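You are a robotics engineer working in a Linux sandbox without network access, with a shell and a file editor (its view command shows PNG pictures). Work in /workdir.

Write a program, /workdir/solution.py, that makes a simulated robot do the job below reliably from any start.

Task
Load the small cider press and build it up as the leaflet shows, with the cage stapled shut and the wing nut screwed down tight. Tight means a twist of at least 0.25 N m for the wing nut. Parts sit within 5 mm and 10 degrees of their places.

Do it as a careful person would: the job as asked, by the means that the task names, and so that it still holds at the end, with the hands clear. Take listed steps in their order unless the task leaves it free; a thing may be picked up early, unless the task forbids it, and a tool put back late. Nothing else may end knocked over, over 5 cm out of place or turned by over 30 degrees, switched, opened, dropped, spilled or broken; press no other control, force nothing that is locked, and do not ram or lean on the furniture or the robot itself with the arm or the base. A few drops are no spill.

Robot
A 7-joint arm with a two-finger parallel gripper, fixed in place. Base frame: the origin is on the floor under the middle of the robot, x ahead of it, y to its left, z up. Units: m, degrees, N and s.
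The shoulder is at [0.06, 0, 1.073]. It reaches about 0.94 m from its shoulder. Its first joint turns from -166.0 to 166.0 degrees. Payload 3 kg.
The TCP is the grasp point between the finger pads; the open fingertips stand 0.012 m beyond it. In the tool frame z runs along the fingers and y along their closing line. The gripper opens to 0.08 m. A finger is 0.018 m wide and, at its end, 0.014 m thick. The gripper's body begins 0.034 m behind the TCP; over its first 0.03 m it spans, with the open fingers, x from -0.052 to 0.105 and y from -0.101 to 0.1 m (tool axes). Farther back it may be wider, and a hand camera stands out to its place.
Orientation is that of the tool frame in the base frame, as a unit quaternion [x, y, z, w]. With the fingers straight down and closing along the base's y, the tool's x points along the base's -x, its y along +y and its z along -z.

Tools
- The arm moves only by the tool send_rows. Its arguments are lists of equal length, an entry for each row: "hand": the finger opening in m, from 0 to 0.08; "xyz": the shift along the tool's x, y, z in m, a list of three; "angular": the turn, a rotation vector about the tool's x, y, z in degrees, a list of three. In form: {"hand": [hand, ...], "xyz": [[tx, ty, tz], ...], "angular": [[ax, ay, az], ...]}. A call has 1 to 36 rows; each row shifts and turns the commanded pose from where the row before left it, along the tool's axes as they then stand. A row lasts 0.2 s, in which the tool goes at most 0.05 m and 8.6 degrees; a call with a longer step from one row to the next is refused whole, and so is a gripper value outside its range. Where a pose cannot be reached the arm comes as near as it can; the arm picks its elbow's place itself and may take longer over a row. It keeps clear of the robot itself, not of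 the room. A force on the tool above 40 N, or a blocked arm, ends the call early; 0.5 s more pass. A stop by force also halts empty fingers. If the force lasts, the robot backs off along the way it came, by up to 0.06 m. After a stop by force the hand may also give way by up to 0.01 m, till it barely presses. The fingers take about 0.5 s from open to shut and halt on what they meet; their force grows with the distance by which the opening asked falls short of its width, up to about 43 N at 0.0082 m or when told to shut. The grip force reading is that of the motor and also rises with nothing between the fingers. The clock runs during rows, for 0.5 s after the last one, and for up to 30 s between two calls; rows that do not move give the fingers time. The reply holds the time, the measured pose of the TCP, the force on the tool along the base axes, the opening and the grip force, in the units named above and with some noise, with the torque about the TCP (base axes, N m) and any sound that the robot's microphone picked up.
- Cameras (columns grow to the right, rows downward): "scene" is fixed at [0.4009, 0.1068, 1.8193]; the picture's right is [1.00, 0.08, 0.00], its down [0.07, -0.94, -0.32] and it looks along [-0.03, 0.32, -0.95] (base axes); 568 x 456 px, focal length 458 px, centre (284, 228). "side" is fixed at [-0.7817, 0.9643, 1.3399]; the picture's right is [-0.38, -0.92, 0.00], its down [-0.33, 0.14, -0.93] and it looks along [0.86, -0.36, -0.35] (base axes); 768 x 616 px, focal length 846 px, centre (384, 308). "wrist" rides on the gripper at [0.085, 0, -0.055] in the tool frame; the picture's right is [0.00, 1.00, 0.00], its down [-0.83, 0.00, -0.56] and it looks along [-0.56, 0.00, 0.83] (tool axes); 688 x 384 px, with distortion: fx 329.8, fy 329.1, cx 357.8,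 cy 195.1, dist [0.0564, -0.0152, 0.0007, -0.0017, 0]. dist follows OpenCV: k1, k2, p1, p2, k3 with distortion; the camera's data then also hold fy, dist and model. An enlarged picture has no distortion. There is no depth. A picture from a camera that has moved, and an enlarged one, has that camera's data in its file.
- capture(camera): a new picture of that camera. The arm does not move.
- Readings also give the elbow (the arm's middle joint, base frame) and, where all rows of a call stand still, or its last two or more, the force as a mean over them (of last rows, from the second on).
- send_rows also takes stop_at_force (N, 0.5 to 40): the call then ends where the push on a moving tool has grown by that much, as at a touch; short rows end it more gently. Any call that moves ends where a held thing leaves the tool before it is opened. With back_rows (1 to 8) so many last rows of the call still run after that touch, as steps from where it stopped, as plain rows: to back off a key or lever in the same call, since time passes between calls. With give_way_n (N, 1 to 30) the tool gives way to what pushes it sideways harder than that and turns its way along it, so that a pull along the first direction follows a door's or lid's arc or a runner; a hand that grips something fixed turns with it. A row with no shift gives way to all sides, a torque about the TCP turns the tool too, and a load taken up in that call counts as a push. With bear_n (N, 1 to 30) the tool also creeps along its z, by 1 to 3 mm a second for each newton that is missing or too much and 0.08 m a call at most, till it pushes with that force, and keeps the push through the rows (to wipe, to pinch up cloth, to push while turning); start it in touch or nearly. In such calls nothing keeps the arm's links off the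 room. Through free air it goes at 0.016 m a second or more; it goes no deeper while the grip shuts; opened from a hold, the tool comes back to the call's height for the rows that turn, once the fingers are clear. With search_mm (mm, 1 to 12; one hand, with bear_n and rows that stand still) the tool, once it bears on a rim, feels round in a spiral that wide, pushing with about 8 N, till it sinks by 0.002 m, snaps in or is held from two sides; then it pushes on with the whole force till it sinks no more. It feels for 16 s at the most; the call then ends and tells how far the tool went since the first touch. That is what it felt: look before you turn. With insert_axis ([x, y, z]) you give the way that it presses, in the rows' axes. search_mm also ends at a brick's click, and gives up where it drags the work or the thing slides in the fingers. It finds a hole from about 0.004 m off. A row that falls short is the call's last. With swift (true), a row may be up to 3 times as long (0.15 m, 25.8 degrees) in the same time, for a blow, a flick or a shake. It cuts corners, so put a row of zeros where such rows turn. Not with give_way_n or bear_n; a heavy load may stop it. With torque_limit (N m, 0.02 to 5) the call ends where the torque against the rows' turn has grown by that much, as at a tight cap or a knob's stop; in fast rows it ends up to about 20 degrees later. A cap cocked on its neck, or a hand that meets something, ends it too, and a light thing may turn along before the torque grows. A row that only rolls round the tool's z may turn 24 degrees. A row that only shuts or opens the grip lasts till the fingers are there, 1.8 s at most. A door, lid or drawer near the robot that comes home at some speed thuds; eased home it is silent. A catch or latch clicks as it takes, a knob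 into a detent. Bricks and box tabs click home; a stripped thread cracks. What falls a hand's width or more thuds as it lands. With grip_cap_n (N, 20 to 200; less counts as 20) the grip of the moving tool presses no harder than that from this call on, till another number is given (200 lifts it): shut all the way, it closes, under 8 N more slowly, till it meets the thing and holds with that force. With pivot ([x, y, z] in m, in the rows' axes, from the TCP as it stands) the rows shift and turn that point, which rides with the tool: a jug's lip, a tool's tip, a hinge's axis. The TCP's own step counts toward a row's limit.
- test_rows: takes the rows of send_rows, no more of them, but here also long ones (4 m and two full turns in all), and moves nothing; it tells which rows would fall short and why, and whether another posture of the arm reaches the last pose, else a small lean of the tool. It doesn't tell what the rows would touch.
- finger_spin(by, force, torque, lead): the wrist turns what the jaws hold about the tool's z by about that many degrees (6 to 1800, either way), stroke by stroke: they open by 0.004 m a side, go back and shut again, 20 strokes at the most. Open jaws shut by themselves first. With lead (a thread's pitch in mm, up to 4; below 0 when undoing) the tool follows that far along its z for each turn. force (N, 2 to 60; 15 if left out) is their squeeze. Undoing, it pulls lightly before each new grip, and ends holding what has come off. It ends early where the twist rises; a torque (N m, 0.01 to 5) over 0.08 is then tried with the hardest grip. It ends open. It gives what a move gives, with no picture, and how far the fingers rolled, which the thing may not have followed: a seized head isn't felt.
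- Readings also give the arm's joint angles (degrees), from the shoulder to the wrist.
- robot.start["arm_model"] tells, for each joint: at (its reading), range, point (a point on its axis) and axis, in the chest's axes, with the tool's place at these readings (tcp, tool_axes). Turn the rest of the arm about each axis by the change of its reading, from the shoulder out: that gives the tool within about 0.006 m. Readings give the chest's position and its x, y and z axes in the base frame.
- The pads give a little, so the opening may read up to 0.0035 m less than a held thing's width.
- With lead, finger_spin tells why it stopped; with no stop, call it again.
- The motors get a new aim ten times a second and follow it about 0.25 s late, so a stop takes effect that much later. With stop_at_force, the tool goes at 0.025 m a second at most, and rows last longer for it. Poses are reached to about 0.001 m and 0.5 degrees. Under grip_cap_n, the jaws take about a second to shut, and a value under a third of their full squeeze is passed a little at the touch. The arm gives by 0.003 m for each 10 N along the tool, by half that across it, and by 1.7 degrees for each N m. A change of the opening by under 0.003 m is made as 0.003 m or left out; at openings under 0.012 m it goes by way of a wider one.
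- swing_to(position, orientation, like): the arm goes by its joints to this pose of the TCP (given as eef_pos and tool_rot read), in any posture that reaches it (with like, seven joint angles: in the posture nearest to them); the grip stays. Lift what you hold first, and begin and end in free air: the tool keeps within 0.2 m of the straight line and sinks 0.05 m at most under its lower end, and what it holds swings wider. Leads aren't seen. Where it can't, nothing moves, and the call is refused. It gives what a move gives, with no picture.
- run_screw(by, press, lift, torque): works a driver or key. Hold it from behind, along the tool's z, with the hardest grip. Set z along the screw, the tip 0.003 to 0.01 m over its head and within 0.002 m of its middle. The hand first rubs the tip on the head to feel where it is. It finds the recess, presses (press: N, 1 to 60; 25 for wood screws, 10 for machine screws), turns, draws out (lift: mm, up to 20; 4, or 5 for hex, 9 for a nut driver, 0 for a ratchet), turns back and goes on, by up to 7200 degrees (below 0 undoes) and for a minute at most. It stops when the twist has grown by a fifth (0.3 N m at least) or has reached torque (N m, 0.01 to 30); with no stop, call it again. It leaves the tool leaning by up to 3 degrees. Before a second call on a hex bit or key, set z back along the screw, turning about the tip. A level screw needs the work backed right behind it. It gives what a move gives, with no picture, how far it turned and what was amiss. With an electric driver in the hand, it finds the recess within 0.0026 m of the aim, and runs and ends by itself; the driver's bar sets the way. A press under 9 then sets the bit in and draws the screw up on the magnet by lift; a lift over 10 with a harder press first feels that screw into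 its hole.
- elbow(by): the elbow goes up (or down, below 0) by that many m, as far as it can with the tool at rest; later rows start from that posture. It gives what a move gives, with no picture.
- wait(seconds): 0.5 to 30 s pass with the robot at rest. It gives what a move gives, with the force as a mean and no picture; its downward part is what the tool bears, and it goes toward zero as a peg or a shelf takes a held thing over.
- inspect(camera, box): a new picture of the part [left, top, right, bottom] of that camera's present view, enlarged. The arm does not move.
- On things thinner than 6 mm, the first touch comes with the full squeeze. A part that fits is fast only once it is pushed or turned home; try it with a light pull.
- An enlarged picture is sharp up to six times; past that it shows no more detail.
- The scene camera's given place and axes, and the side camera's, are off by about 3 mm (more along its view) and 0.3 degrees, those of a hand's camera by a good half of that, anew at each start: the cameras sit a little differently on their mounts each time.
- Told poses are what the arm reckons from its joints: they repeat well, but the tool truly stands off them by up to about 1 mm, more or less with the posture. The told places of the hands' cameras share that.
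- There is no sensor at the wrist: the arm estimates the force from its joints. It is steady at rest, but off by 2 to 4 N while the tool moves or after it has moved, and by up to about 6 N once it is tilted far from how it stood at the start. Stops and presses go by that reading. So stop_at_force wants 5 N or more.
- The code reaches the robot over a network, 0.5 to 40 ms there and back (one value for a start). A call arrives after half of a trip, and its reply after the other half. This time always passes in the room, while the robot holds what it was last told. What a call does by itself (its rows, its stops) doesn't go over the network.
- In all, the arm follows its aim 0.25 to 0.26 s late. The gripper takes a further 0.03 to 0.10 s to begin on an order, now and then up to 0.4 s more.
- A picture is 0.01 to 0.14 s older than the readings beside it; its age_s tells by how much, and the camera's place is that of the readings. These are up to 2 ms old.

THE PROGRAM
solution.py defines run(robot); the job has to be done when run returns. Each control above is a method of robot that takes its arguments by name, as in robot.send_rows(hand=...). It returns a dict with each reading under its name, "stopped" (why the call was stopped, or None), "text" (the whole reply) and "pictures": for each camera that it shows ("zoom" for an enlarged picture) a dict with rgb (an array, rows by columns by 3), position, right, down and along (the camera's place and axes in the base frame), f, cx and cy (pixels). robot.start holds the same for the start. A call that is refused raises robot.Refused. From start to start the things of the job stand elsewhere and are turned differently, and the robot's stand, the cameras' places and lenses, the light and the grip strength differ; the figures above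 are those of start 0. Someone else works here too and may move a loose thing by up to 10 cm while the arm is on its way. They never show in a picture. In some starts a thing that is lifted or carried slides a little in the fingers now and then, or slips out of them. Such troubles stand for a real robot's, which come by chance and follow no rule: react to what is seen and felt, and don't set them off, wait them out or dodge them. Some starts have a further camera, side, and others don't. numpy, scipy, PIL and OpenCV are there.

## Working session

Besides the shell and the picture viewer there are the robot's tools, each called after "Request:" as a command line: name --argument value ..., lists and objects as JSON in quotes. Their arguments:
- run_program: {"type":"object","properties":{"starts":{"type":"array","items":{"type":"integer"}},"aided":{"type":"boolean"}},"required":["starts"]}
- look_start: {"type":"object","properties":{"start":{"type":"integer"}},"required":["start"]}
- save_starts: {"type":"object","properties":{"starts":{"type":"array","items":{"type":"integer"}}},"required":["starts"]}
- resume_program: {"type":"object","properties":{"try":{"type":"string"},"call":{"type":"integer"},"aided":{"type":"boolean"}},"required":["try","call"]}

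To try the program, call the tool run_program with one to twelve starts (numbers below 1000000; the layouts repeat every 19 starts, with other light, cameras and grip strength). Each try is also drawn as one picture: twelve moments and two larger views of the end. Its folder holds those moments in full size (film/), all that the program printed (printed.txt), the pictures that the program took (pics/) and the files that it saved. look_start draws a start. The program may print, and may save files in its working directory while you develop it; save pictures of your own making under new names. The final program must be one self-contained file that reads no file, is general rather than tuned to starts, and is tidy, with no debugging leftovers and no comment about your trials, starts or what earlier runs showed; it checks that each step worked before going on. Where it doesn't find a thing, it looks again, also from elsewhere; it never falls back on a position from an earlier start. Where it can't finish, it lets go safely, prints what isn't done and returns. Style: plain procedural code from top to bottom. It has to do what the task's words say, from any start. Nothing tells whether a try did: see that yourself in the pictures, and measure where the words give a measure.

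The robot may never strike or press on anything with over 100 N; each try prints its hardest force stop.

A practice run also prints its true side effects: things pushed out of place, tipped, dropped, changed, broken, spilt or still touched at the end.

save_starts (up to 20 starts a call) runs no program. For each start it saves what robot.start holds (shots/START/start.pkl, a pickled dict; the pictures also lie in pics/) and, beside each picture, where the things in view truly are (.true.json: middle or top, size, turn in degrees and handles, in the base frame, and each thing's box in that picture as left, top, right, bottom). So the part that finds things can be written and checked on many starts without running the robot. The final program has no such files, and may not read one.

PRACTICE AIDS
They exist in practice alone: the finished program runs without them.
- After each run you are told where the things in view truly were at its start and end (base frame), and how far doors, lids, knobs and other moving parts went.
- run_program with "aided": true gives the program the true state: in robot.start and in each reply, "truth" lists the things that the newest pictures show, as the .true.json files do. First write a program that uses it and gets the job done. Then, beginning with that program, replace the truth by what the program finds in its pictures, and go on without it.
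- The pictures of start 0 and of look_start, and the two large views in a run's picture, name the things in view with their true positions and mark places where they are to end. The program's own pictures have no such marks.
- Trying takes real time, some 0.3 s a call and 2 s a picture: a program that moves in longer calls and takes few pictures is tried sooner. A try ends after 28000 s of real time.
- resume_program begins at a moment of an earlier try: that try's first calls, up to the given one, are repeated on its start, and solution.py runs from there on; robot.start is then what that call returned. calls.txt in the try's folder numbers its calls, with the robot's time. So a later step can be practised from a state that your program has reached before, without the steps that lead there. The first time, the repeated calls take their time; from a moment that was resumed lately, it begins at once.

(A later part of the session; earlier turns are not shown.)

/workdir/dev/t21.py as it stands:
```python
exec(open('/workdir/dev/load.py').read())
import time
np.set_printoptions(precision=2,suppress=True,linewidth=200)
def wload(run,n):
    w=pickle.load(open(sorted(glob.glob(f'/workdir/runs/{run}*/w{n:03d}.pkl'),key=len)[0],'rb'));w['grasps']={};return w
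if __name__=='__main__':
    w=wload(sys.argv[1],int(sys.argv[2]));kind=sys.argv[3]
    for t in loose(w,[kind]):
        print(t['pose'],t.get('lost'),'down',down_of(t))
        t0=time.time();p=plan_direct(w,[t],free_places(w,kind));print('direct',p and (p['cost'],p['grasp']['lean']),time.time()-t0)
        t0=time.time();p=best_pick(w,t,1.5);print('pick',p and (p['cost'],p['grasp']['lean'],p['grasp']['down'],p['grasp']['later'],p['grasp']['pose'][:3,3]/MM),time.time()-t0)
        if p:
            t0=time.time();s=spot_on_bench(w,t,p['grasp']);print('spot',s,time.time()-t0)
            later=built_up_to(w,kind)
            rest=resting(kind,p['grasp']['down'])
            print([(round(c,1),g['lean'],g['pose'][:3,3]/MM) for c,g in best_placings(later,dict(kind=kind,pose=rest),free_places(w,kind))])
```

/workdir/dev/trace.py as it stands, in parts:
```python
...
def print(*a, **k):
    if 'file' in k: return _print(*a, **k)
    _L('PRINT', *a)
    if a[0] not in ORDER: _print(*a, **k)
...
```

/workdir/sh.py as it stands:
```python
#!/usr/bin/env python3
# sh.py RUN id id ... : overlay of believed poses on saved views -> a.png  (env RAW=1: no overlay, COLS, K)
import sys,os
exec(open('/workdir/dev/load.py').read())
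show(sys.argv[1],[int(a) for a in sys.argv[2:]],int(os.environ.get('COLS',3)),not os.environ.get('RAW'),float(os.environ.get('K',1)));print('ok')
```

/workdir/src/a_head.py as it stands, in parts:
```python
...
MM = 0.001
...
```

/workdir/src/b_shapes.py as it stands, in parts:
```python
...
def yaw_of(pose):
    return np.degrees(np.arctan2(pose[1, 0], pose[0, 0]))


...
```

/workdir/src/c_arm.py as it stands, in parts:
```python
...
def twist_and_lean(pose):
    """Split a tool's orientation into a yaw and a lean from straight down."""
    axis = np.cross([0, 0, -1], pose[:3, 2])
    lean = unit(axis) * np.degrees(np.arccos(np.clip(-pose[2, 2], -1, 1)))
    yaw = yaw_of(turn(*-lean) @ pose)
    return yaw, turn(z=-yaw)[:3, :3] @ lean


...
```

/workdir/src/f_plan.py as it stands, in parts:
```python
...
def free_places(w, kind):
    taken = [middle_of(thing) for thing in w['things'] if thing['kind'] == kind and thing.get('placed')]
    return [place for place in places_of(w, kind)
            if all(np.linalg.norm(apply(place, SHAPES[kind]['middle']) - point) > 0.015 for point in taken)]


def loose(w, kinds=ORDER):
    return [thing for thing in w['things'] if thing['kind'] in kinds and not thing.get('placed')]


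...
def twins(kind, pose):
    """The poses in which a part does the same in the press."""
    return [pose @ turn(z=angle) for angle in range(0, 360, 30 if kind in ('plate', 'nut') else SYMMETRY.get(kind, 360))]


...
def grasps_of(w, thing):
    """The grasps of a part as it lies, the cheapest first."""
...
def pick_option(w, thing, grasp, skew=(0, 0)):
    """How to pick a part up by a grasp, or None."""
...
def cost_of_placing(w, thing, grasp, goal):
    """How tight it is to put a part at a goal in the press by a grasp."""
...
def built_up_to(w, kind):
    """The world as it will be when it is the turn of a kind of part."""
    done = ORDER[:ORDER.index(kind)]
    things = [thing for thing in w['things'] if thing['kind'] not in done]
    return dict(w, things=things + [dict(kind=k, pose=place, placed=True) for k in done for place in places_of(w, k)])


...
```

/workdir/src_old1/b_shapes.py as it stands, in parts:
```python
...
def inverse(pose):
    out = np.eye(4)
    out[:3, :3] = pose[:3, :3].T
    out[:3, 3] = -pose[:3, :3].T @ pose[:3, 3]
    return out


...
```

```bash
cd /workdir && export OMP_NUM_THREADS=1 OPENBLAS_NUM_THREADS=1; grep -n "^\[2[12][0-9]\|^\[23[0-6]" runs/035_start50/log.txt | cut -c1-200; COLS=3 python3 sh.py 035_start42 40 41 42
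```

```text
220:[210 472s] hold v45 True [ 0.  -0.1  0. ] [-0.2  0.5  0.1] 0.81 w 0.0134
221:[211 474s]   . 5 rows err [ 0.2 -0.8 -0.2] 0.2 z 37.7 F [-1.5 -0.4 -0.1] M [-0.04 -0.19 -0.03] w 0.0134 q [ 72  45   4  98  -3  37 103]
222:[212 475s]   . 2 rows err [ 0.   0.5 -0.2] 0.4 z 37.7 F [-0.5 -1.4 -1.2] M [ 0.08 -0.14 -0.07] w 0.0134 q [ 72  45   4  98  -3  38 102]
223:[213 477s]   . 4 rows err [-0.2  1.   3.1] 0.4 z 32.0 F [-0.8 -0.1  5.7] M [-0.24 -0.18 -0.08] w 0.0134 q [ 72  46   4  98  -3  37 103]
224:[213 477s] PRINT board down 0.1
225:[214 479s]   . 1 rows err [-0.3  1.   3. ] 0.4 z 31.9 F [0.16 0.03 0.47] M [-0.09 -0.03 -0.13] w 0.0176 q [ 72  46   4  98  -3  37 103]
226:[215 480s]   . 5 rows err [ 0.3 -0.4  0.1] 0.4 z 54.0 F [ 0.5  2.7 -1.4] M [-0.39  0.12 -0.18] w 0.0176 q [ 71  43   4  99  -2  39 102]
227:[216 481s]   . 3 rows err [ 0.2 -0.6  0. ] 0.4 z 98.9 F [-0.4  0.7 -0.7] M [-0.18 -0.07 -0.13] w 0.0176 q [ 71  38   4 100  -2  43 102]
228:[217 482s] refit v46 board 0.87 [ 1.4 -1.  -0. ] [-0.  -0.   0.4]
229:[217 485s] == pick board [0.244, 0.632, 0.758] at [ 0. 25. 32.] lean 0 skew (0, 0) cost 0.2 aside [0. 0. 0.] t 318.0
230:[218 488s]   . 1 rows err [0.2 0.4 0. ] 0.3 z 102.0 F [-1.3  0.  -0.5] M [-0.17 -0.1  -0.07] w 0.0176 q [ 71  37   4 101  -3  42 102]
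231:[219 489s]   . 1 rows err [-0.2 -0.3 -0.1] 0.3 z 101.9 F [-1.23  0.59 -0.39] M [-0.21 -0.11 -0.09] w 0.0285 q [ 71  37   4 101  -3  42 102]
232:[220 490s] refit v47 board 0.87 [-0.2  0.5 -0. ] [-0. -0. -0.]
233:[221 492s]   . 10 rows err [-0.5 -0.4 -0.7] 0.2 z 59.3 F [-1.6  2.6  1.9] M [-0.25 -0.18 -0.02] w 0.0285 q [ 71  42   3 100  -3  38 102]
234:[222 493s] refit v48 board 0.79 [-0.4 -0.1 -0. ] [ 0.  -0.   0.1]
235:[223 494s]   . 6 rows err [-0.4 -0.  -0.7] 0.3 z 31.3 F [-2.1  1.  -0.1] M [-0.17 -0.23  0.02] w 0.0285 q [ 71  45   3  99  -4  36 102]
236:[224 495s]   . 2 rows err [-0.5 -0.1 -0.4] 0.3 z 31.6 F [-2.   1.1 -0.3] M [-0.18 -0.22  0.02] w 0.0285 q [ 71  45   3  99  -4  36 102]
237:[225 496s]   . 2 rows err [ 0.3 -0.3  0.6] 0.3 z 32.6 F [-3.1  1.  -0.1] M [-0.17 -0.28 -0.04] w 0.0285 q [ 71  45   3  98  -3  37 102]
238:[226 497s]   . 1 rows err [ 0.3 -0.3  0.6] 0.3 z 32.6 F [-3.07  0.92  0.04] M [-0.18 -0.33 -0.04] w 0.0138 q [ 71  45   3  99  -3  37 102]
239:[227 500s]   . 7 rows err [ 0.2 -0.1  0.5] 0.4 z 65.5 F [ 0.3  0.7 -2.4] M [-0.13  0.07 -0.08] w 0.0138 q [ 71  41   3 100  -3  40 101]
240:[228 501s] hold v49 True [0.2 0.1 0.3] [ 0.2 -0.7 -0. ] 0.84 w 0.0138
241:[228 501s] == bench [0.26 0.66]
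242:[229 503s]   . 1 rows err [0.6 0.5 1. ] 0.2 z 55.9 F [-1.2  1.5  0.6] M [-0.2  -0.02  0.01] w 0.0138 q [ 70  42   4 100  -2  39 101]
243:[230 503s] hold v50 True [-0.1  0.  -0.1] [ 0.1 -0.1 -0. ] 0.84 w 0.0138
244:[231 506s]   . 5 rows err [0.4 0.4 0.2] 0.4 z 39.0 F [-0.3  0.6  1.5] M [-0.07  0.    0.06] w 0.0138 q [ 70  44   4  99  -3  37 101]
245:[232 508s]   . 4 rows err [-0.   0.8  2.7] 0.3 z 32.5 F [-0.4 -2.   6.2] M [-0.09 -0.08  0.05] w 0.0138 q [ 70  45   3  99  -3  37 101]
246:[232 508s] PRINT board down -0.3
247:[233 510s]   . 1 rows err [-0.1  0.7  2.7] 0.3 z 32.5 F [ 0.19 -0.14  1.32] M [0.01 0.07 0.09] w 0.0176 q [ 70  45   3  99  -3  37 101]
248:[234 511s]   . 5 rows err [0.1 0.1 0.3] 0.3 z 55.1 F [-1.8  1.1 -2.2] M [-0.07 -0.21 -0.22] w 0.0176 q [ 70  42   4 100  -2  38 100]
249:[235 512s]   . 3 rows err [0.5 0.7 0.7] 0.3 z 100.5 F [-0.7  0.9  0. ] M [-0.21  0.   -0.17] w 0.0176 q [ 70  37   4 101  -2  42 100]
250:[236 513s] refit v51 board 0.87 [ 0.9 -0.6 -0. ] [-0. -0.  0.]
251:[236 516s] == pick board [0.244, 0.631, 0.758] at [ 0. 25. 32.] lean 0 skew (0, 0) cost 0.2 aside [0. 0. 0.] t 340.3
ok
```

```bash
cd /workdir && export OMP_NUM_THREADS=1 OPENBLAS_NUM_THREADS=1; cat > dev/t25.py <<'E'
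exec(open('/workdir/dev/t21.py').read().split("if __name__")[0])
w=wload(sys.argv[1],int(sys.argv[2]));kind=sys.argv[3]
P=w['press']['pose']
print('press',P[:3,3],yaw_of(P))
for t in w['things']:
    e=inverse(P)@t['pose'];print(t['kind'],t.get('placed'),(e[:3,3]/MM).round(1),round(yaw_of(e),1))
t=loose(w,[kind])[0]
for g in grasps_of(w,t):
    c=min(cost_of_placing(w,t,g,tw) for p in free_places(w,kind) for tw in twins(kind,p))
    L=built_up_to(w,kind)
    c2=min(cost_of_placing(L,t,g,tw) for p in free_places(w,kind) for tw in twins(kind,p))
    if np.isfinite(c) or np.isfinite(c2):
        p=pick_option(w,t,g)
        print((g['pose'][:3,3]/MM).round(),round(twist_and_lean(g['pose'])[0]),g['lean'],'cost',round(g['cost'],2),'place',round(c,2),round(c2,2),'pick',p and round(p['cost'],2))
E
python3 dev/t25.py 035_start50 217 board; python3 dev/t25.py 035_start54 221 board
```

```text
press [0.42 0.5  0.74] -44.988726004746574
press None [ 0. -0.  0.] -0.0
leaflet None [-39.6 248.4   0. ] 4.2
plate None [ 385.6 -170.2   -0. ] 55.8
bundle True [-0.6 -1.8 44. ] -178.9
bundle True [ 0.2  2.  44. ] 0.2
holder None [-407.   -30.3    0. ] -141.6
board True [ -0.2  -0.5 106. ] 179.7
board False [-234.3   -1.9    0. ] -161.1
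cage True [ 0.5 -0.8 44. ] -179.9
cage True [ 0.4 -0.7 44. ] 0.6
block None [212.5  -8.4  -0. ] 85.6
block None [-214.9 -164.9    0. ] 164.4
nut None [342.3 -60.6  -0. ] 136.6
staple True [-75.6  -0.7 129. ] -179.4
staple True [ 76.2   0.2 129. ] -0.7
[-19.  25.  32.] 0 24 cost 0.73 place inf 1.84 pick 0.73
[19. 25. 32.] 180 24 cost 0.73 place inf 1.61 pick 0.73
[19. 25. 32.] 0 -24 cost 0.88 place inf 2.3 pick None
[19. 25. 32.] 0 -31 cost 0.98 place inf 2.54 pick None
press [0.49 0.5  0.74] -45.00736900409899
press None [ 0.  0. -0.] 0.0
leaflet None [-85.7 246.   -0. ] 5.9
plate None [ 233.  -160.1    0. ] 44.3
bundle True [-0.8 -1.5 44. ] -179.5
bundle True [-0.8  3.2 44. ] -0.3
holder None [-374.3  -67.8    0. ] -176.9
board False [-214.7 -131.8    0. ] -32.6
board True [ -0.9  -1.2 106. ] -179.8
cage True [-0.1 -0.7 44. ] -0.3
cage True [-0.3 -1.5 44. ] -179.9
block None [-477.2   -5.2    0. ] 148.3
block None [384.1  28.3  -0. ] -160.8
nut None [337.5 -48.6  -0. ] -179.6
staple True [ 76.9  -1.3 129. ] 179.3
staple True [-77.7  -1.5 129. ] -178.2
[-19.  25.  32.] 0 24 cost 0.73 place inf 1.84 pick 0.73
[19. 25. 32.] 180 24 cost 0.73 place inf 1.61 pick 1.96
[19. 25. 32.] 0 -24 cost 0.88 place inf 2.3 pick 2.17
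[19. 25. 32.] 0 -31 cost 0.98 place inf 2.54 pick 2.0
```

View /workdir/a.png

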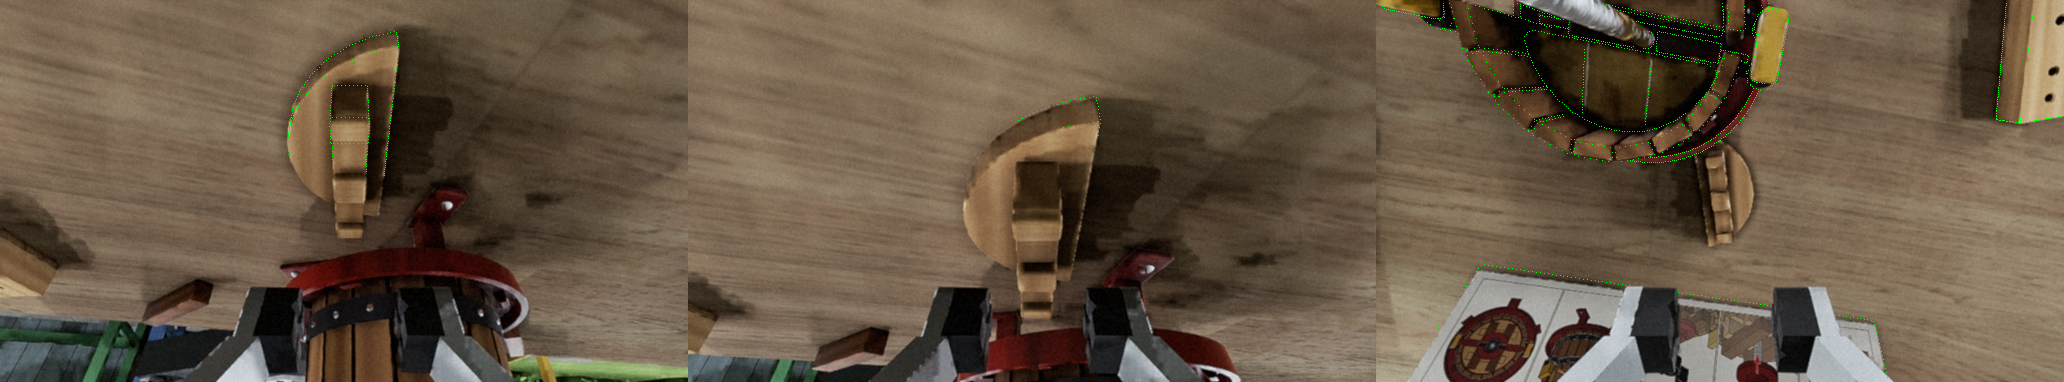

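```bash
cd /workdir && cat src/d_vision.py; cat sh.py
```

```text
# ---------------------------------------------------------------- pictures

def camera_pose(picture):
    pose = shift(*picture['position'])
    pose[:3, :3] = Rotation.from_matrix(np.c_[picture['right'], picture['down'], picture['along']]).as_matrix()
    return pose


def make_view(w, camera, picture):
    """A picture with its camera's pose, put right by what is known of that camera's mount."""
    told = camera_pose(picture)
    view = dict(camera=camera, told=told, pose=told @ w['mount_error'][camera], f=picture['f'],
                centre=np.array([picture['cx'], picture['cy']]), rgb=picture['rgb'], hand=[],
                log=cv2.GaussianBlur(np.log(picture['rgb'].astype(np.float32) + 15), (0, 0), 0.7))
    if camera == 'wrist':
        view['tool'] = told @ inverse(w['mount'])
        view['hand'] = fingers(view['tool'], w['width'])
    return view


def project(view, points):
    local = apply(inverse(view['pose']), points)
    return view['centre'] + view['f'] * local[..., :2] / np.maximum(local[..., 2:], 1e-3)


def on_level(view, pixels, z):
    """Where the rays through some pixels meet the level z."""
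    flat = (np.atleast_2d(pixels) - view['centre']) / view['f']
    rays = np.c_[flat, np.ones(len(flat))] @ view['pose'][:3, :3].T
    return view['pose'][:3, 3] + rays * (z - view['pose'][2, 3]) / np.minimum(rays[:, 2:], -1e-3)


def in_picture(view, pixels, border=3):
    return ((pixels > border) & (pixels < np.array(view['rgb'].shape[1::-1]) - border)).all(-1)


def enlarge(w, camera, centre, width):
    """A new picture of a part of a camera's view, so many pixels wide."""
    size = np.array(w['lens'][camera]['rgb'].shape[1::-1])
    span = size * np.clip(width / size[0], 1 / 6, 1)
    corner = np.clip(centre - span / 2, 0, size - span)
    reply = w['robot'].inspect(camera=camera, box=[int(round(v)) for v in (*corner, *(corner + span))])
    return make_view(w, camera, reply['pictures']['zoom'])


def wrist_view(w, points=None, border=25):
    """A picture from the wrist, enlarged about some points if given."""
    lens = w['lens']['wrist']
    size = np.array(lens['rgb'].shape[1::-1])
    if points is None:
        return enlarge(w, 'wrist', size / 2, size[0])
    whole = dict(pose=w['tool'] @ w['mount'], f=lens['f'], centre=np.array([lens['cx'], lens['cy']]))
    pixels = np.clip(project(whole, points), 0, size)
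    low, high = pixels.min(0) - border, pixels.max(0) + border
    return enlarge(w, 'wrist', (low + high) / 2, ((high - low) / size).max() * size[0])


def scene_view(w, points):
    """One sharp picture of the part of the scene camera's view that holds the points, joined from enlarged ones."""
    lens = w['lens']['scene']
    size = np.array(lens['rgb'].shape[1::-1])
    whole = dict(pose=camera_pose(lens), f=lens['f'], centre=np.array([lens['cx'], lens['cy']]))
    pixels = np.clip(project(whole, points), 0, size)
    low, high = pixels.min(0), pixels.max(0)
    scale = (lens['position'][2] - BENCH) / lens['f'] / MM
    span = size / scale
    centre = (whole['centre'] - low) * scale
    joined = np.zeros((*((high - low) * scale).astype(int)[::-1], 3), np.uint8)
    columns, rows = (np.linspace(a + s / 2, b - s / 2, int(np.ceil((b - a) / (0.96 * s)))) for a, b, s in zip(low, high, span))
    for x in columns:
        for y in rows:
            tile = enlarge(w, 'scene', np.array([x, y]), span[0])
            k = lens['f'] * scale / tile['f']
            warp = np.c_[k * np.eye(2), centre - 0.5 - k * (tile['centre'] - 0.5)]
            cv2.warpAffine(tile['rgb'], warp, joined.shape[1::-1], joined, borderMode=cv2.BORDER_TRANSPARENT)
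    return make_view(w, 'scene', dict(lens, rgb=joined, f=lens['f'] * scale, cx=centre[0], cy=centre[1]))


# ---------------------------------------------------------------- fitting shapes to edges

def hidden(points, eye, shape, pose):
    """Which points a shape hides from the eye."""
    back = inverse(pose)
    points, eye = apply(back, points), apply(back, eye)
    rays = unit(eye - points)
    near = np.linalg.norm(np.cross(shape['middle'] - points, rays), axis=1) < shape['radius']
    out = np.zeros(len(points), bool)
    if near.any():
        slope = rays[near] @ shape['planes'][:, :3].T
        slope[np.abs(slope) < 1e-9] = 1e-9
        meet = -(points[near] @ shape['planes'][:, :3].T + shape['planes'][:, 3] + 1e-4) / slope
        enter = np.maximum.reduceat(np.where(slope < 0, meet, 0), shape['first'], axis=1)
        leave = np.minimum.reduceat(np.where(slope > 0, meet, 9), shape['first'], axis=1)
        out[near] = (np.maximum(enter, 0) < leave).any(1)
    return out


def seen_edges(view, shape, pose, others=(), most=700):
    """The edge samples of a shape that a view shows: points, pixels, normals in the picture, and which lie on an outline."""
    eye = view['pose'][:3, 3]
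    rays = unit(apply(inverse(pose), eye) - shape['points'])
    left, right = (shape['left'] * rays).sum(1) > 0, (shape['right'] * rays).sum(1) > 0
    index = np.flatnonzero(((left ^ right) | (shape['sharp'] & left)) & (np.abs((shape['along'] * rays).sum(1)) < 0.9))
    index = index[in_picture(view, project(view, apply(pose, shape['points'][index])))]
    index = index[::1 + len(index) // most]
    for other, other_pose in [(shape, pose), *others]:
        index = index[~hidden(apply(pose, shape['points'][index]), eye, other, other_pose)]
    points = apply(pose, shape['points'][index])
    pixels = project(view, points)
    along = unit(project(view, points + 1e-4 * shape['along'][index] @ pose[:3, :3].T) - pixels)
    return points, pixels, along[:, ::-1] * [-1, 1], (left ^ right)[index]


def nearest_edges(view, pixels, normals, spread):
    """Along each normal, the offset to the picture's nearest strong edge, and its strength from 0 to 1."""
    offsets = np.arange(-2.5 * spread - 1, 2.5 * spread + 1.01, 0.5)
    profile = 0
    for aside in (-1.5, 0, 1.5):
        places = (pixels + aside * normals[:, ::-1] * [-1, 1] - 0.5)[:, None] + offsets[:, None] * normals[:, None]
        profile = profile + cv2.remap(view['log'], places.astype(np.float32), None, cv2.INTER_LINEAR, borderMode=cv2.BORDER_REPLICATE) / 3
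    slope = np.linalg.norm(profile[:, 2:] - profile[:, :-2], axis=2)
    before, here, after = slope[:, :-2], slope[:, 1:-1], slope[:, 2:]
    offsets = offsets[2:-2] + 0.25 * (before - after) / np.minimum(before - 2 * here + after, -1e-6)
    peaks = here * ((here >= before) & (here > after))
    best = np.arange(len(pixels)), (peaks ** 2 / (peaks ** 2 + 0.15 ** 2) * np.exp(-0.5 * (offsets / spread) ** 2)).argmax(1)
    return offsets[best] * (peaks[best] > 0), peaks[best] ** 2 / (peaks[best] ** 2 + 0.06 ** 2)


def pixels_per_mm(view, point):
    return view['f'] * MM / np.linalg.norm(point - view['pose'][:3, 3])


def edge_terms(view, shape, pose, others, spread):
    """Edge points, the pixels that each goes along its normal per m that it moves, its offset and its weight."""
    points, pixels, normals, _ = seen_edges(view, shape, pose, others)
    if not len(points):
        return points, points, np.zeros(0), np.zeros(0)
    spread = max(1.3, spread * pixels_per_mm(view, points.mean(0)))
    offsets, strength = nearest_edges(view, pixels, normals, spread)
    local = apply(inverse(view['pose']), points)
    slopes = np.c_[normals, -(normals * local[:, :2]).sum(1) / local[:, 2]] * view['f'] / local[:, 2:]
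    return points, slopes @ view['pose'][:3, :3].T, offsets, strength / (1 + (2 * offsets / spread) ** 2)


def motion_terms(points, slopes, frame):
    """Pixels per mm of shift and per degree of turn about the axes of a frame."""
    axes = frame[:3, :3]
    return np.c_[slopes @ axes * MM, np.radians(np.cross(points - frame[:3, 3], slopes) @ axes)]


def nudge(change):
    return shift(*(change[:3] * MM)) @ turn(*change[3:])


ON_BENCH = np.array([30, 30, 0.01, 0.01, 0.01, 30])
SPREADS = (3, 2, 1.5, 1, 0.7, 0.5, 0.5)


def fit_motion(view, bodies, frame, freedom, others=(), spreads=SPREADS):
    """The motion that lays some bodies together on to the edges of a picture.

    The freedom tells how far they may shift (mm) and turn (degrees) along the
    axes of the frame, and the spreads how far (mm) edges are sought in each round.
    """
    motion, total, stiffness = np.eye(4), np.zeros(6), 4 / np.asarray(freedom, float) ** 2
    for spread in spreads:
        matrix, vector = np.diag(stiffness), -stiffness * total
        moved = [(shape, motion @ pose) for shape, pose in bodies]
        for i, (shape, pose) in enumerate(moved):
            points, slopes, offsets, weights = edge_terms(view, shape, pose, [*moved[:i], *moved[i + 1:], *others, *view['hand']], spread)
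            terms = motion_terms(points, slopes, motion @ frame)
            matrix, vector = matrix + terms.T @ (terms * weights[:, None]), vector + terms.T @ (weights * offsets)
        change = np.linalg.solve(matrix, vector) * (1.3 if spread > 1 else 1)
        motion, total = motion @ frame @ nudge(change) @ inverse(frame), total + change
    return motion


def fit(view, shape, pose, others=(), freedom=None, spreads=SPREADS):
    """The pose near a given one at which a shape lies on the edges of a picture."""
    if freedom is None:
        freedom = ON_BENCH + np.array([0, 0, 0.2, 2, 2, 0]) * (shape is SHAPES['nut'] and tilt_of(pose) > 20)
    return fit_motion(view, [(shape, pose)], shift(*apply(pose, shape['middle'])), freedom, others, spreads) @ pose


def edge_support(view, shape, pose, others=()):
    """From 0 to 1, how well a picture bears out a shape's outlines at a pose."""
    points, pixels, normals, outline = seen_edges(view, shape, pose, [*others, *view['hand']])
    if not outline.any():
        return 0.0
    tolerance = max(1.3, 0.6 * pixels_per_mm(view, points.mean(0)))
    offsets, strength = nearest_edges(view, pixels[outline], normals[outline], 1.5 * tolerance)
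    return float((strength * np.exp(-0.5 * (offsets / tolerance) ** 2)).sum() / max(outline.sum(), 40))


def calibrate(views, press):
    """Fit the error of a camera's mount together with the place of the press. Returns both."""
    error, total = np.eye(4), np.zeros(12)
    stiffness = 10 / np.array([2, 2, 2, 0.2, 0.2, 0.2, *ON_BENCH]) ** 2
    for spread in (6, 5, 4, 3, 3, 2, 2, 1.5, 1.5, 1, 1, 1, 0.7, 0.7):
        matrix, vector = np.diag(stiffness), -stiffness * total
        for view in views:
            view['pose'] = view['told'] @ error
            points, slopes, offsets, weights = edge_terms(view, SHAPES['press'], press, view['hand'], spread)
            terms = np.c_[-motion_terms(points, slopes, view['pose']), motion_terms(points, slopes, press)]
            matrix, vector = matrix + terms.T @ (terms * weights[:, None]), vector + terms.T @ (weights * offsets)
        change = np.linalg.solve(matrix, vector)
        error, press, total = error @ nudge(change[:6]), press @ nudge(change[6:]), total + change
    return error, press
#!/usr/bin/env python3
# sh.py RUN id id ... : overlay of believed poses on saved views -> a.png  (env RAW=1: no overlay, COLS, K)
import sys,os
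exec(open('/workdir/dev/load.py').read())
show(sys.argv[1],[int(a) for a in sys.argv[2:]],int(os.environ.get('COLS',3)),not os.environ.get('RAW'),float(os.environ.get('K',1)));print('ok')
```

```bash
cd /workdir && cat src/b_shapes.py
```

```text
# ---------------------------------------------------------------- poses

def shift(x=0.0, y=0.0, z=0.0):
    pose = np.eye(4)
    pose[:3, 3] = x, y, z
    return pose


def turn(x=0.0, y=0.0, z=0.0):
    """The pose of a rotation vector in degrees."""
    pose = np.eye(4)
    pose[:3, :3] = cv2.Rodrigues(np.radians([x, y, z]))[0]
    return pose


def raised(pose, height):
    return shift(z=height) @ pose


def apply(pose, points):
    return np.asarray(points) @ pose[:3, :3].T + pose[:3, 3]


def rotation_of(pose):
    return Rotation.from_matrix(pose[:3, :3]).as_rotvec(degrees=True)


def yaw_of(pose):
    return np.degrees(np.arctan2(pose[1, 0], pose[0, 0]))


def tilt_of(pose):
    return np.degrees(np.arccos(np.clip(pose[2, 2], -1, 1)))


def wrap(angle):
    return (angle + 180) % 360 - 180


def apart(a, b):
    """Distance and angle between two poses."""
    return np.linalg.norm(a[:3, 3] - b[:3, 3]), np.linalg.norm(rotation_of(inverse(a) @ b))


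def between(a, b, share):
    out = a @ turn(*(share * rotation_of(inverse(a) @ b)))
    out[:3, 3] = a[:3, 3] + share * (b[:3, 3] - a[:3, 3])
    return out


def unit(vectors):
    return vectors / (np.linalg.norm(vectors, axis=-1, keepdims=True) + 1e-12)


# ---------------------------------------------------------------- shapes

def circle(radius, x=0, y=0, corners=32):
    angles = np.arange(corners) * 2 * np.pi / corners
    return np.c_[x + radius * np.cos(angles), y + radius * np.sin(angles)]


def rectangle(x0, x1, y0, y1):
    return np.array([[x0, y0], [x1, y0], [x1, y1], [x0, y1]], float)


def half_moon(radius, flat):
    first = np.arcsin(flat / radius)
    angles = np.linspace(first, np.pi - first, 17)
    return radius * np.c_[np.cos(angles), np.sin(angles)]


def spun(outline, angle):
    return outline @ turn(z=angle)[:2, :2].T


def level(outline, z):
    return np.c_[outline, np.full(len(outline), z)]


def prism(outline, z0, z1):
    return np.vstack([level(outline, z0), level(outline, z1)])


def box(x0, x1, y0, y1, z0, z1):
    return prism(rectangle(x0, x1, y0, y1), z0, z1)


def loop(outline, z):
    """A closed line drawn on a level face."""
    return level(np.vstack([outline, outline[:1]]), z)


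def make_shape(solids, lines=(), hoops=(), plain=(), step=1.5, crease=35):
    """Face planes and edge samples of the convex hulls of some point sets.

    An edge between faces that meet at less than the crease angle shows only
    as an outline. Lines are edges drawn on faces that look up, and hoops are
    edges drawn on faces that look away from the z axis. Plain solids show no edges.
    """
    edges, planes = [], []
    solids, shown = [*solids, *plain], len(solids)
    for number, points in enumerate(solids):
        hull = ConvexHull(points * MM)
        normals = hull.equations[:, :3]
        planes.append(np.unique(hull.equations.round(6), axis=0))
        for i, (corners, neighbours) in enumerate(zip(hull.simplices, hull.neighbors)):
            for k, j in enumerate(neighbours):
                bend = normals[i] @ normals[j]
                if i < j and bend < 0.99995 and number < shown:
                    a, b = hull.points[np.delete(corners, k)]
                    edges.append((a, b, normals[i], normals[j], bend < np.cos(np.radians(crease))))
    up = np.array([0.0, 0.0, 1.0])
    for line in lines:
        edges += [(a * MM, b * MM, up, -up, True) for a, b in zip(line[:-1], line[1:])]
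    for line in hoops:
        edges += [(a * MM, b * MM, *[unit((a + b) * [1, 1, 0])] * 2, True) for a, b in zip(line[:-1], line[1:])]
    a, b, left, right, sharp = map(np.array, zip(*edges))
    counts = np.maximum(1, np.round(np.linalg.norm(b - a, axis=1) / (step * MM))).astype(int)
    edge = np.repeat(np.arange(len(edges)), counts)
    share = np.concatenate([(np.arange(n) + 0.5) / n for n in counts])
    points = a[edge] + share[:, None] * (b - a)[edge]
    corners = np.vstack(solids) * MM
    cells = np.unique((points / (3 * MM)).round(), axis=0, return_index=True)[1]
    low, high = corners.min(0), corners.max(0)
    return dict(points=points, along=unit(b - a)[edge], left=left[edge], right=right[edge], sharp=sharp[edge],
                solids=[s * MM for s in solids], corners=corners, probes=np.vstack([corners, points[cells]]),
                planes=np.vstack(planes), first=np.cumsum([0] + [len(p) for p in planes[:-1]]),
                low=low, high=high, middle=(low + high) / 2, radius=np.linalg.norm(high - low) / 2)


def rounded(x0, x1, y0, y1, z0, z1, r):
    """A box with its edges rounded off."""
    sets = [(r, r, 0), (r, 0, r), (0, r, r), (r, 0.3 * r, 0.3 * r), (0.3 * r, r, 0.3 * r), (0.3 * r, 0.3 * r, r)]
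    return np.vstack([box(x0 + a, x1 - a, y0 + b, y1 - b, z0 + c, z1 - c) for a, b, c in sets])


def bundle_layer(inset, z):
    tips = np.array([[50.5 - inset, 8.9 + inset], [47 - inset, 8 + inset]])
    return level(np.vstack([half_moon(54 - inset, 12.5 + inset / 2), tips, tips * [-1, 1]]), z)


FLOOR, SPINDLE_TOP = 44, 201
SLAT_ANGLES = 19.2 * np.arange(-4, 5)
EYE_X, EYE_Y, EYE_TOP = 76, 10, 85
LEG_LENGTH = 21
UPRIGHT = (0, 0, -1)

SHAPES = {
    'press': make_shape(
        [np.vstack([prism(circle(6.1, corners=24), 48, SPINDLE_TOP - 4), level(circle(4.1, corners=24), SPINDLE_TOP)])],
        [loop(circle(radius, corners=48), 53) for radius in (86, 81.85)]
        + [loop(spun(rectangle(*r), a), 48) for r in ((8, 52.1, -6.5, 6.5), (52.1, 72.1, -2.5, 2.5)) for a in (0, 180)],
        plain=[prism(circle(85.9, corners=48), 36, 48), box(-12, 12, -106, -80, 36, 53)]
        + [prism(spun(rectangle(81, 84.3, -17, 17), a), 48, 52.9) for a in np.arange(0, 360, 22.5)]
        + [np.vstack([level(spun(rectangle(66, 96, -10, 10), a), 0), level(spun(rectangle(66, 78, -10, 10), a), 36)]) for a in (-30, 90, 210)]),
    'leaflet': make_shape([np.array([[x, y, z] for x in (-209, 209) for y, z in ((0, 0), (0, 4), (135, 270), (190, 0))], float)],
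                          step=4),
    'bundle': make_shape(
        [np.vstack([bundle_layer(*layer) for layer in ((5, 0), (1.5, 1.5), (0, 5), (0, 57), (1.5, 60.5), (5, 62))])],
        [level(np.array([[x, 12], [x, 47]]), 62) for x in (-18, 18)], crease=60),
    'cage': make_shape(
        [prism(spun(np.array([[-8.9, 57], [8.9, 57], [9.7, 64.3], [-9.7, 64.3]]), a), 0, 92) for a in SLAT_ANGLES]
        + [prism(circle(7.2, x, EYE_Y, 20), 72.3, EYE_TOP) for x in (-EYE_X, EYE_X)],
        [loop(circle(3.6, x, EYE_Y, 16), EYE_TOP) for x in (-EYE_X, EYE_X)],
        [level(half_moon(65.5, 5), z) for z in (11.5, 24.5, 72.5)]),
    'staple': make_shape(
        [rounded(-5, 5, -14, 14, 0, 24, 2.5)]
        + [np.vstack([prism(circle(2.4, 0, y, 12), 4 - LEG_LENGTH, 0), level(circle(0.7, 0, y, 12), -LEG_LENGTH)])
           for y in (-EYE_Y, EYE_Y)], step=0.8, crease=60),
    'holder': make_shape([box(-22, 22, -55, 55, 0, 26)]),
    'board': make_shape(
        [prism(half_moon(55, 7), 0, 12), box(-39, 39, 18, 32, 12, 32)]
        + [box(x0, x1, 18, 32, 32, 36.5) for x0, x1 in ((-39, -30.3), (-8, 8), (30.3, 39))]),
    'block': make_shape([box(-9, 9, -48, 48, 0, 20)]),
    'plate': make_shape([prism(circle(28), 0, 8), prism(circle(14), 8, 21)], [loop(circle(6.7), 21)], step=1),
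    'nut': make_shape([prism(circle(13), 0, 20), rounded(11, 29, -4, 4, 7.5, 30, 3), rounded(-29, -11, -4, 4, 7.5, 30, 3)],
                      [loop(circle(6.3), 20)], step=1, crease=60),
}

# The gripper in the tool frame: body, the box and the camera on it, and the last link. A finger is given at no opening.
HAND = make_shape([
    np.vstack([box(-15.5, 15.5, -92, 92, -35, -34), box(-18, 18, -101, 101, -102, -42), prism(circle(32, corners=12), -110, -92)]),
    box(-52, -29, -16, 16, -81, -44),
    np.array([[x, y, z] for x, z in ((95, -48), (109, -67), (89, -84), (74, -65)) for y in (-14, 14)], float),
    np.array([[x, y, z] for x, z in ((30, -92), (32, -101), (82, -79), (78, -69)) for y in (-6, 6)], float),
    prism(circle(45, corners=12), -220, -110), prism(spun(rectangle(0, 94, -30, 30), -45), -148, -110)], step=3)
FINGER = make_shape([
    np.vstack([box(-9, 9, 0, 14.5, -5.5, 9.7), box(-6.7, 6.7, 0, 14.5, 0, 12)]),
    np.vstack([box(-9, 9, 7, 14.5, -6, -5.5), box(-10.3, 10.3, 10, 25.5, -34, -22)])])


def fingers(tool, opening):
    return [(FINGER, tool @ turn(z=angle) @ shift(y=opening / 2)) for angle in (0, 180)]


def gripper(tool, opening):
    return [(HAND, tool)] + fingers(tool, opening)


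def body(thing):
    return SHAPES[thing['kind']], thing['pose']


def middle_of(thing):
    return apply(thing['pose'], SHAPES[thing['kind']]['middle'])


def resting(kind, down):
    """The pose of a part that lies on the level 0, with its middle over the origin and a direction of its frame pointing down."""
    down, shape = unit(np.add(down, [1e-6, 0, 0])), SHAPES[kind]
    pose = turn(*unit(np.cross(down, [0, 0, -1])) * np.degrees(np.arccos(-down[2])))
    return shift(*-apply(pose, shape['middle'])[:2], -apply(pose, shape['corners'])[:, 2].min()) @ pose


def down_of(thing):
    return -thing['pose'][2, :3]


def fallen(thing):
    return bool(tilt_of(thing['pose']) > 20)


def gap_to_points(shape, points, most):
    """Distance of the nearest point from a shape, in the shape's frame; never more than most."""
    near = points[((points > shape['low'] - most) & (points < shape['high'] + most)).all(1)]
    if not len(near):
        return most
    heights = near @ shape['planes'][:, :3].T + shape['planes'][:, 3]
    return min(most, np.maximum.reduceat(heights, shape['first'], axis=1).min())


def clearance(movers, obstacles, most=0.02):
    """The least gap between two lists of (shape, pose); below 0 where they overlap."""
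    for shape, pose in movers:
        centre = apply(pose, shape['middle'])
        for other, other_pose in obstacles:
            reach = max(most, 0.001)
            if np.linalg.norm(centre - apply(other_pose, other['middle'])) < shape['radius'] + other['radius'] + reach:
                relative = inverse(other_pose) @ pose
                most = min(most, gap_to_points(other, apply(relative, shape['probes']), reach),
                           gap_to_points(shape, apply(inverse(relative), other['probes']), reach))
    return most


def lowest(bodies):
    """Height of the lowest corner above the bench."""
    return min(apply(pose, shape['corners'])[:, 2].min() for shape, pose in bodies) - BENCH
```

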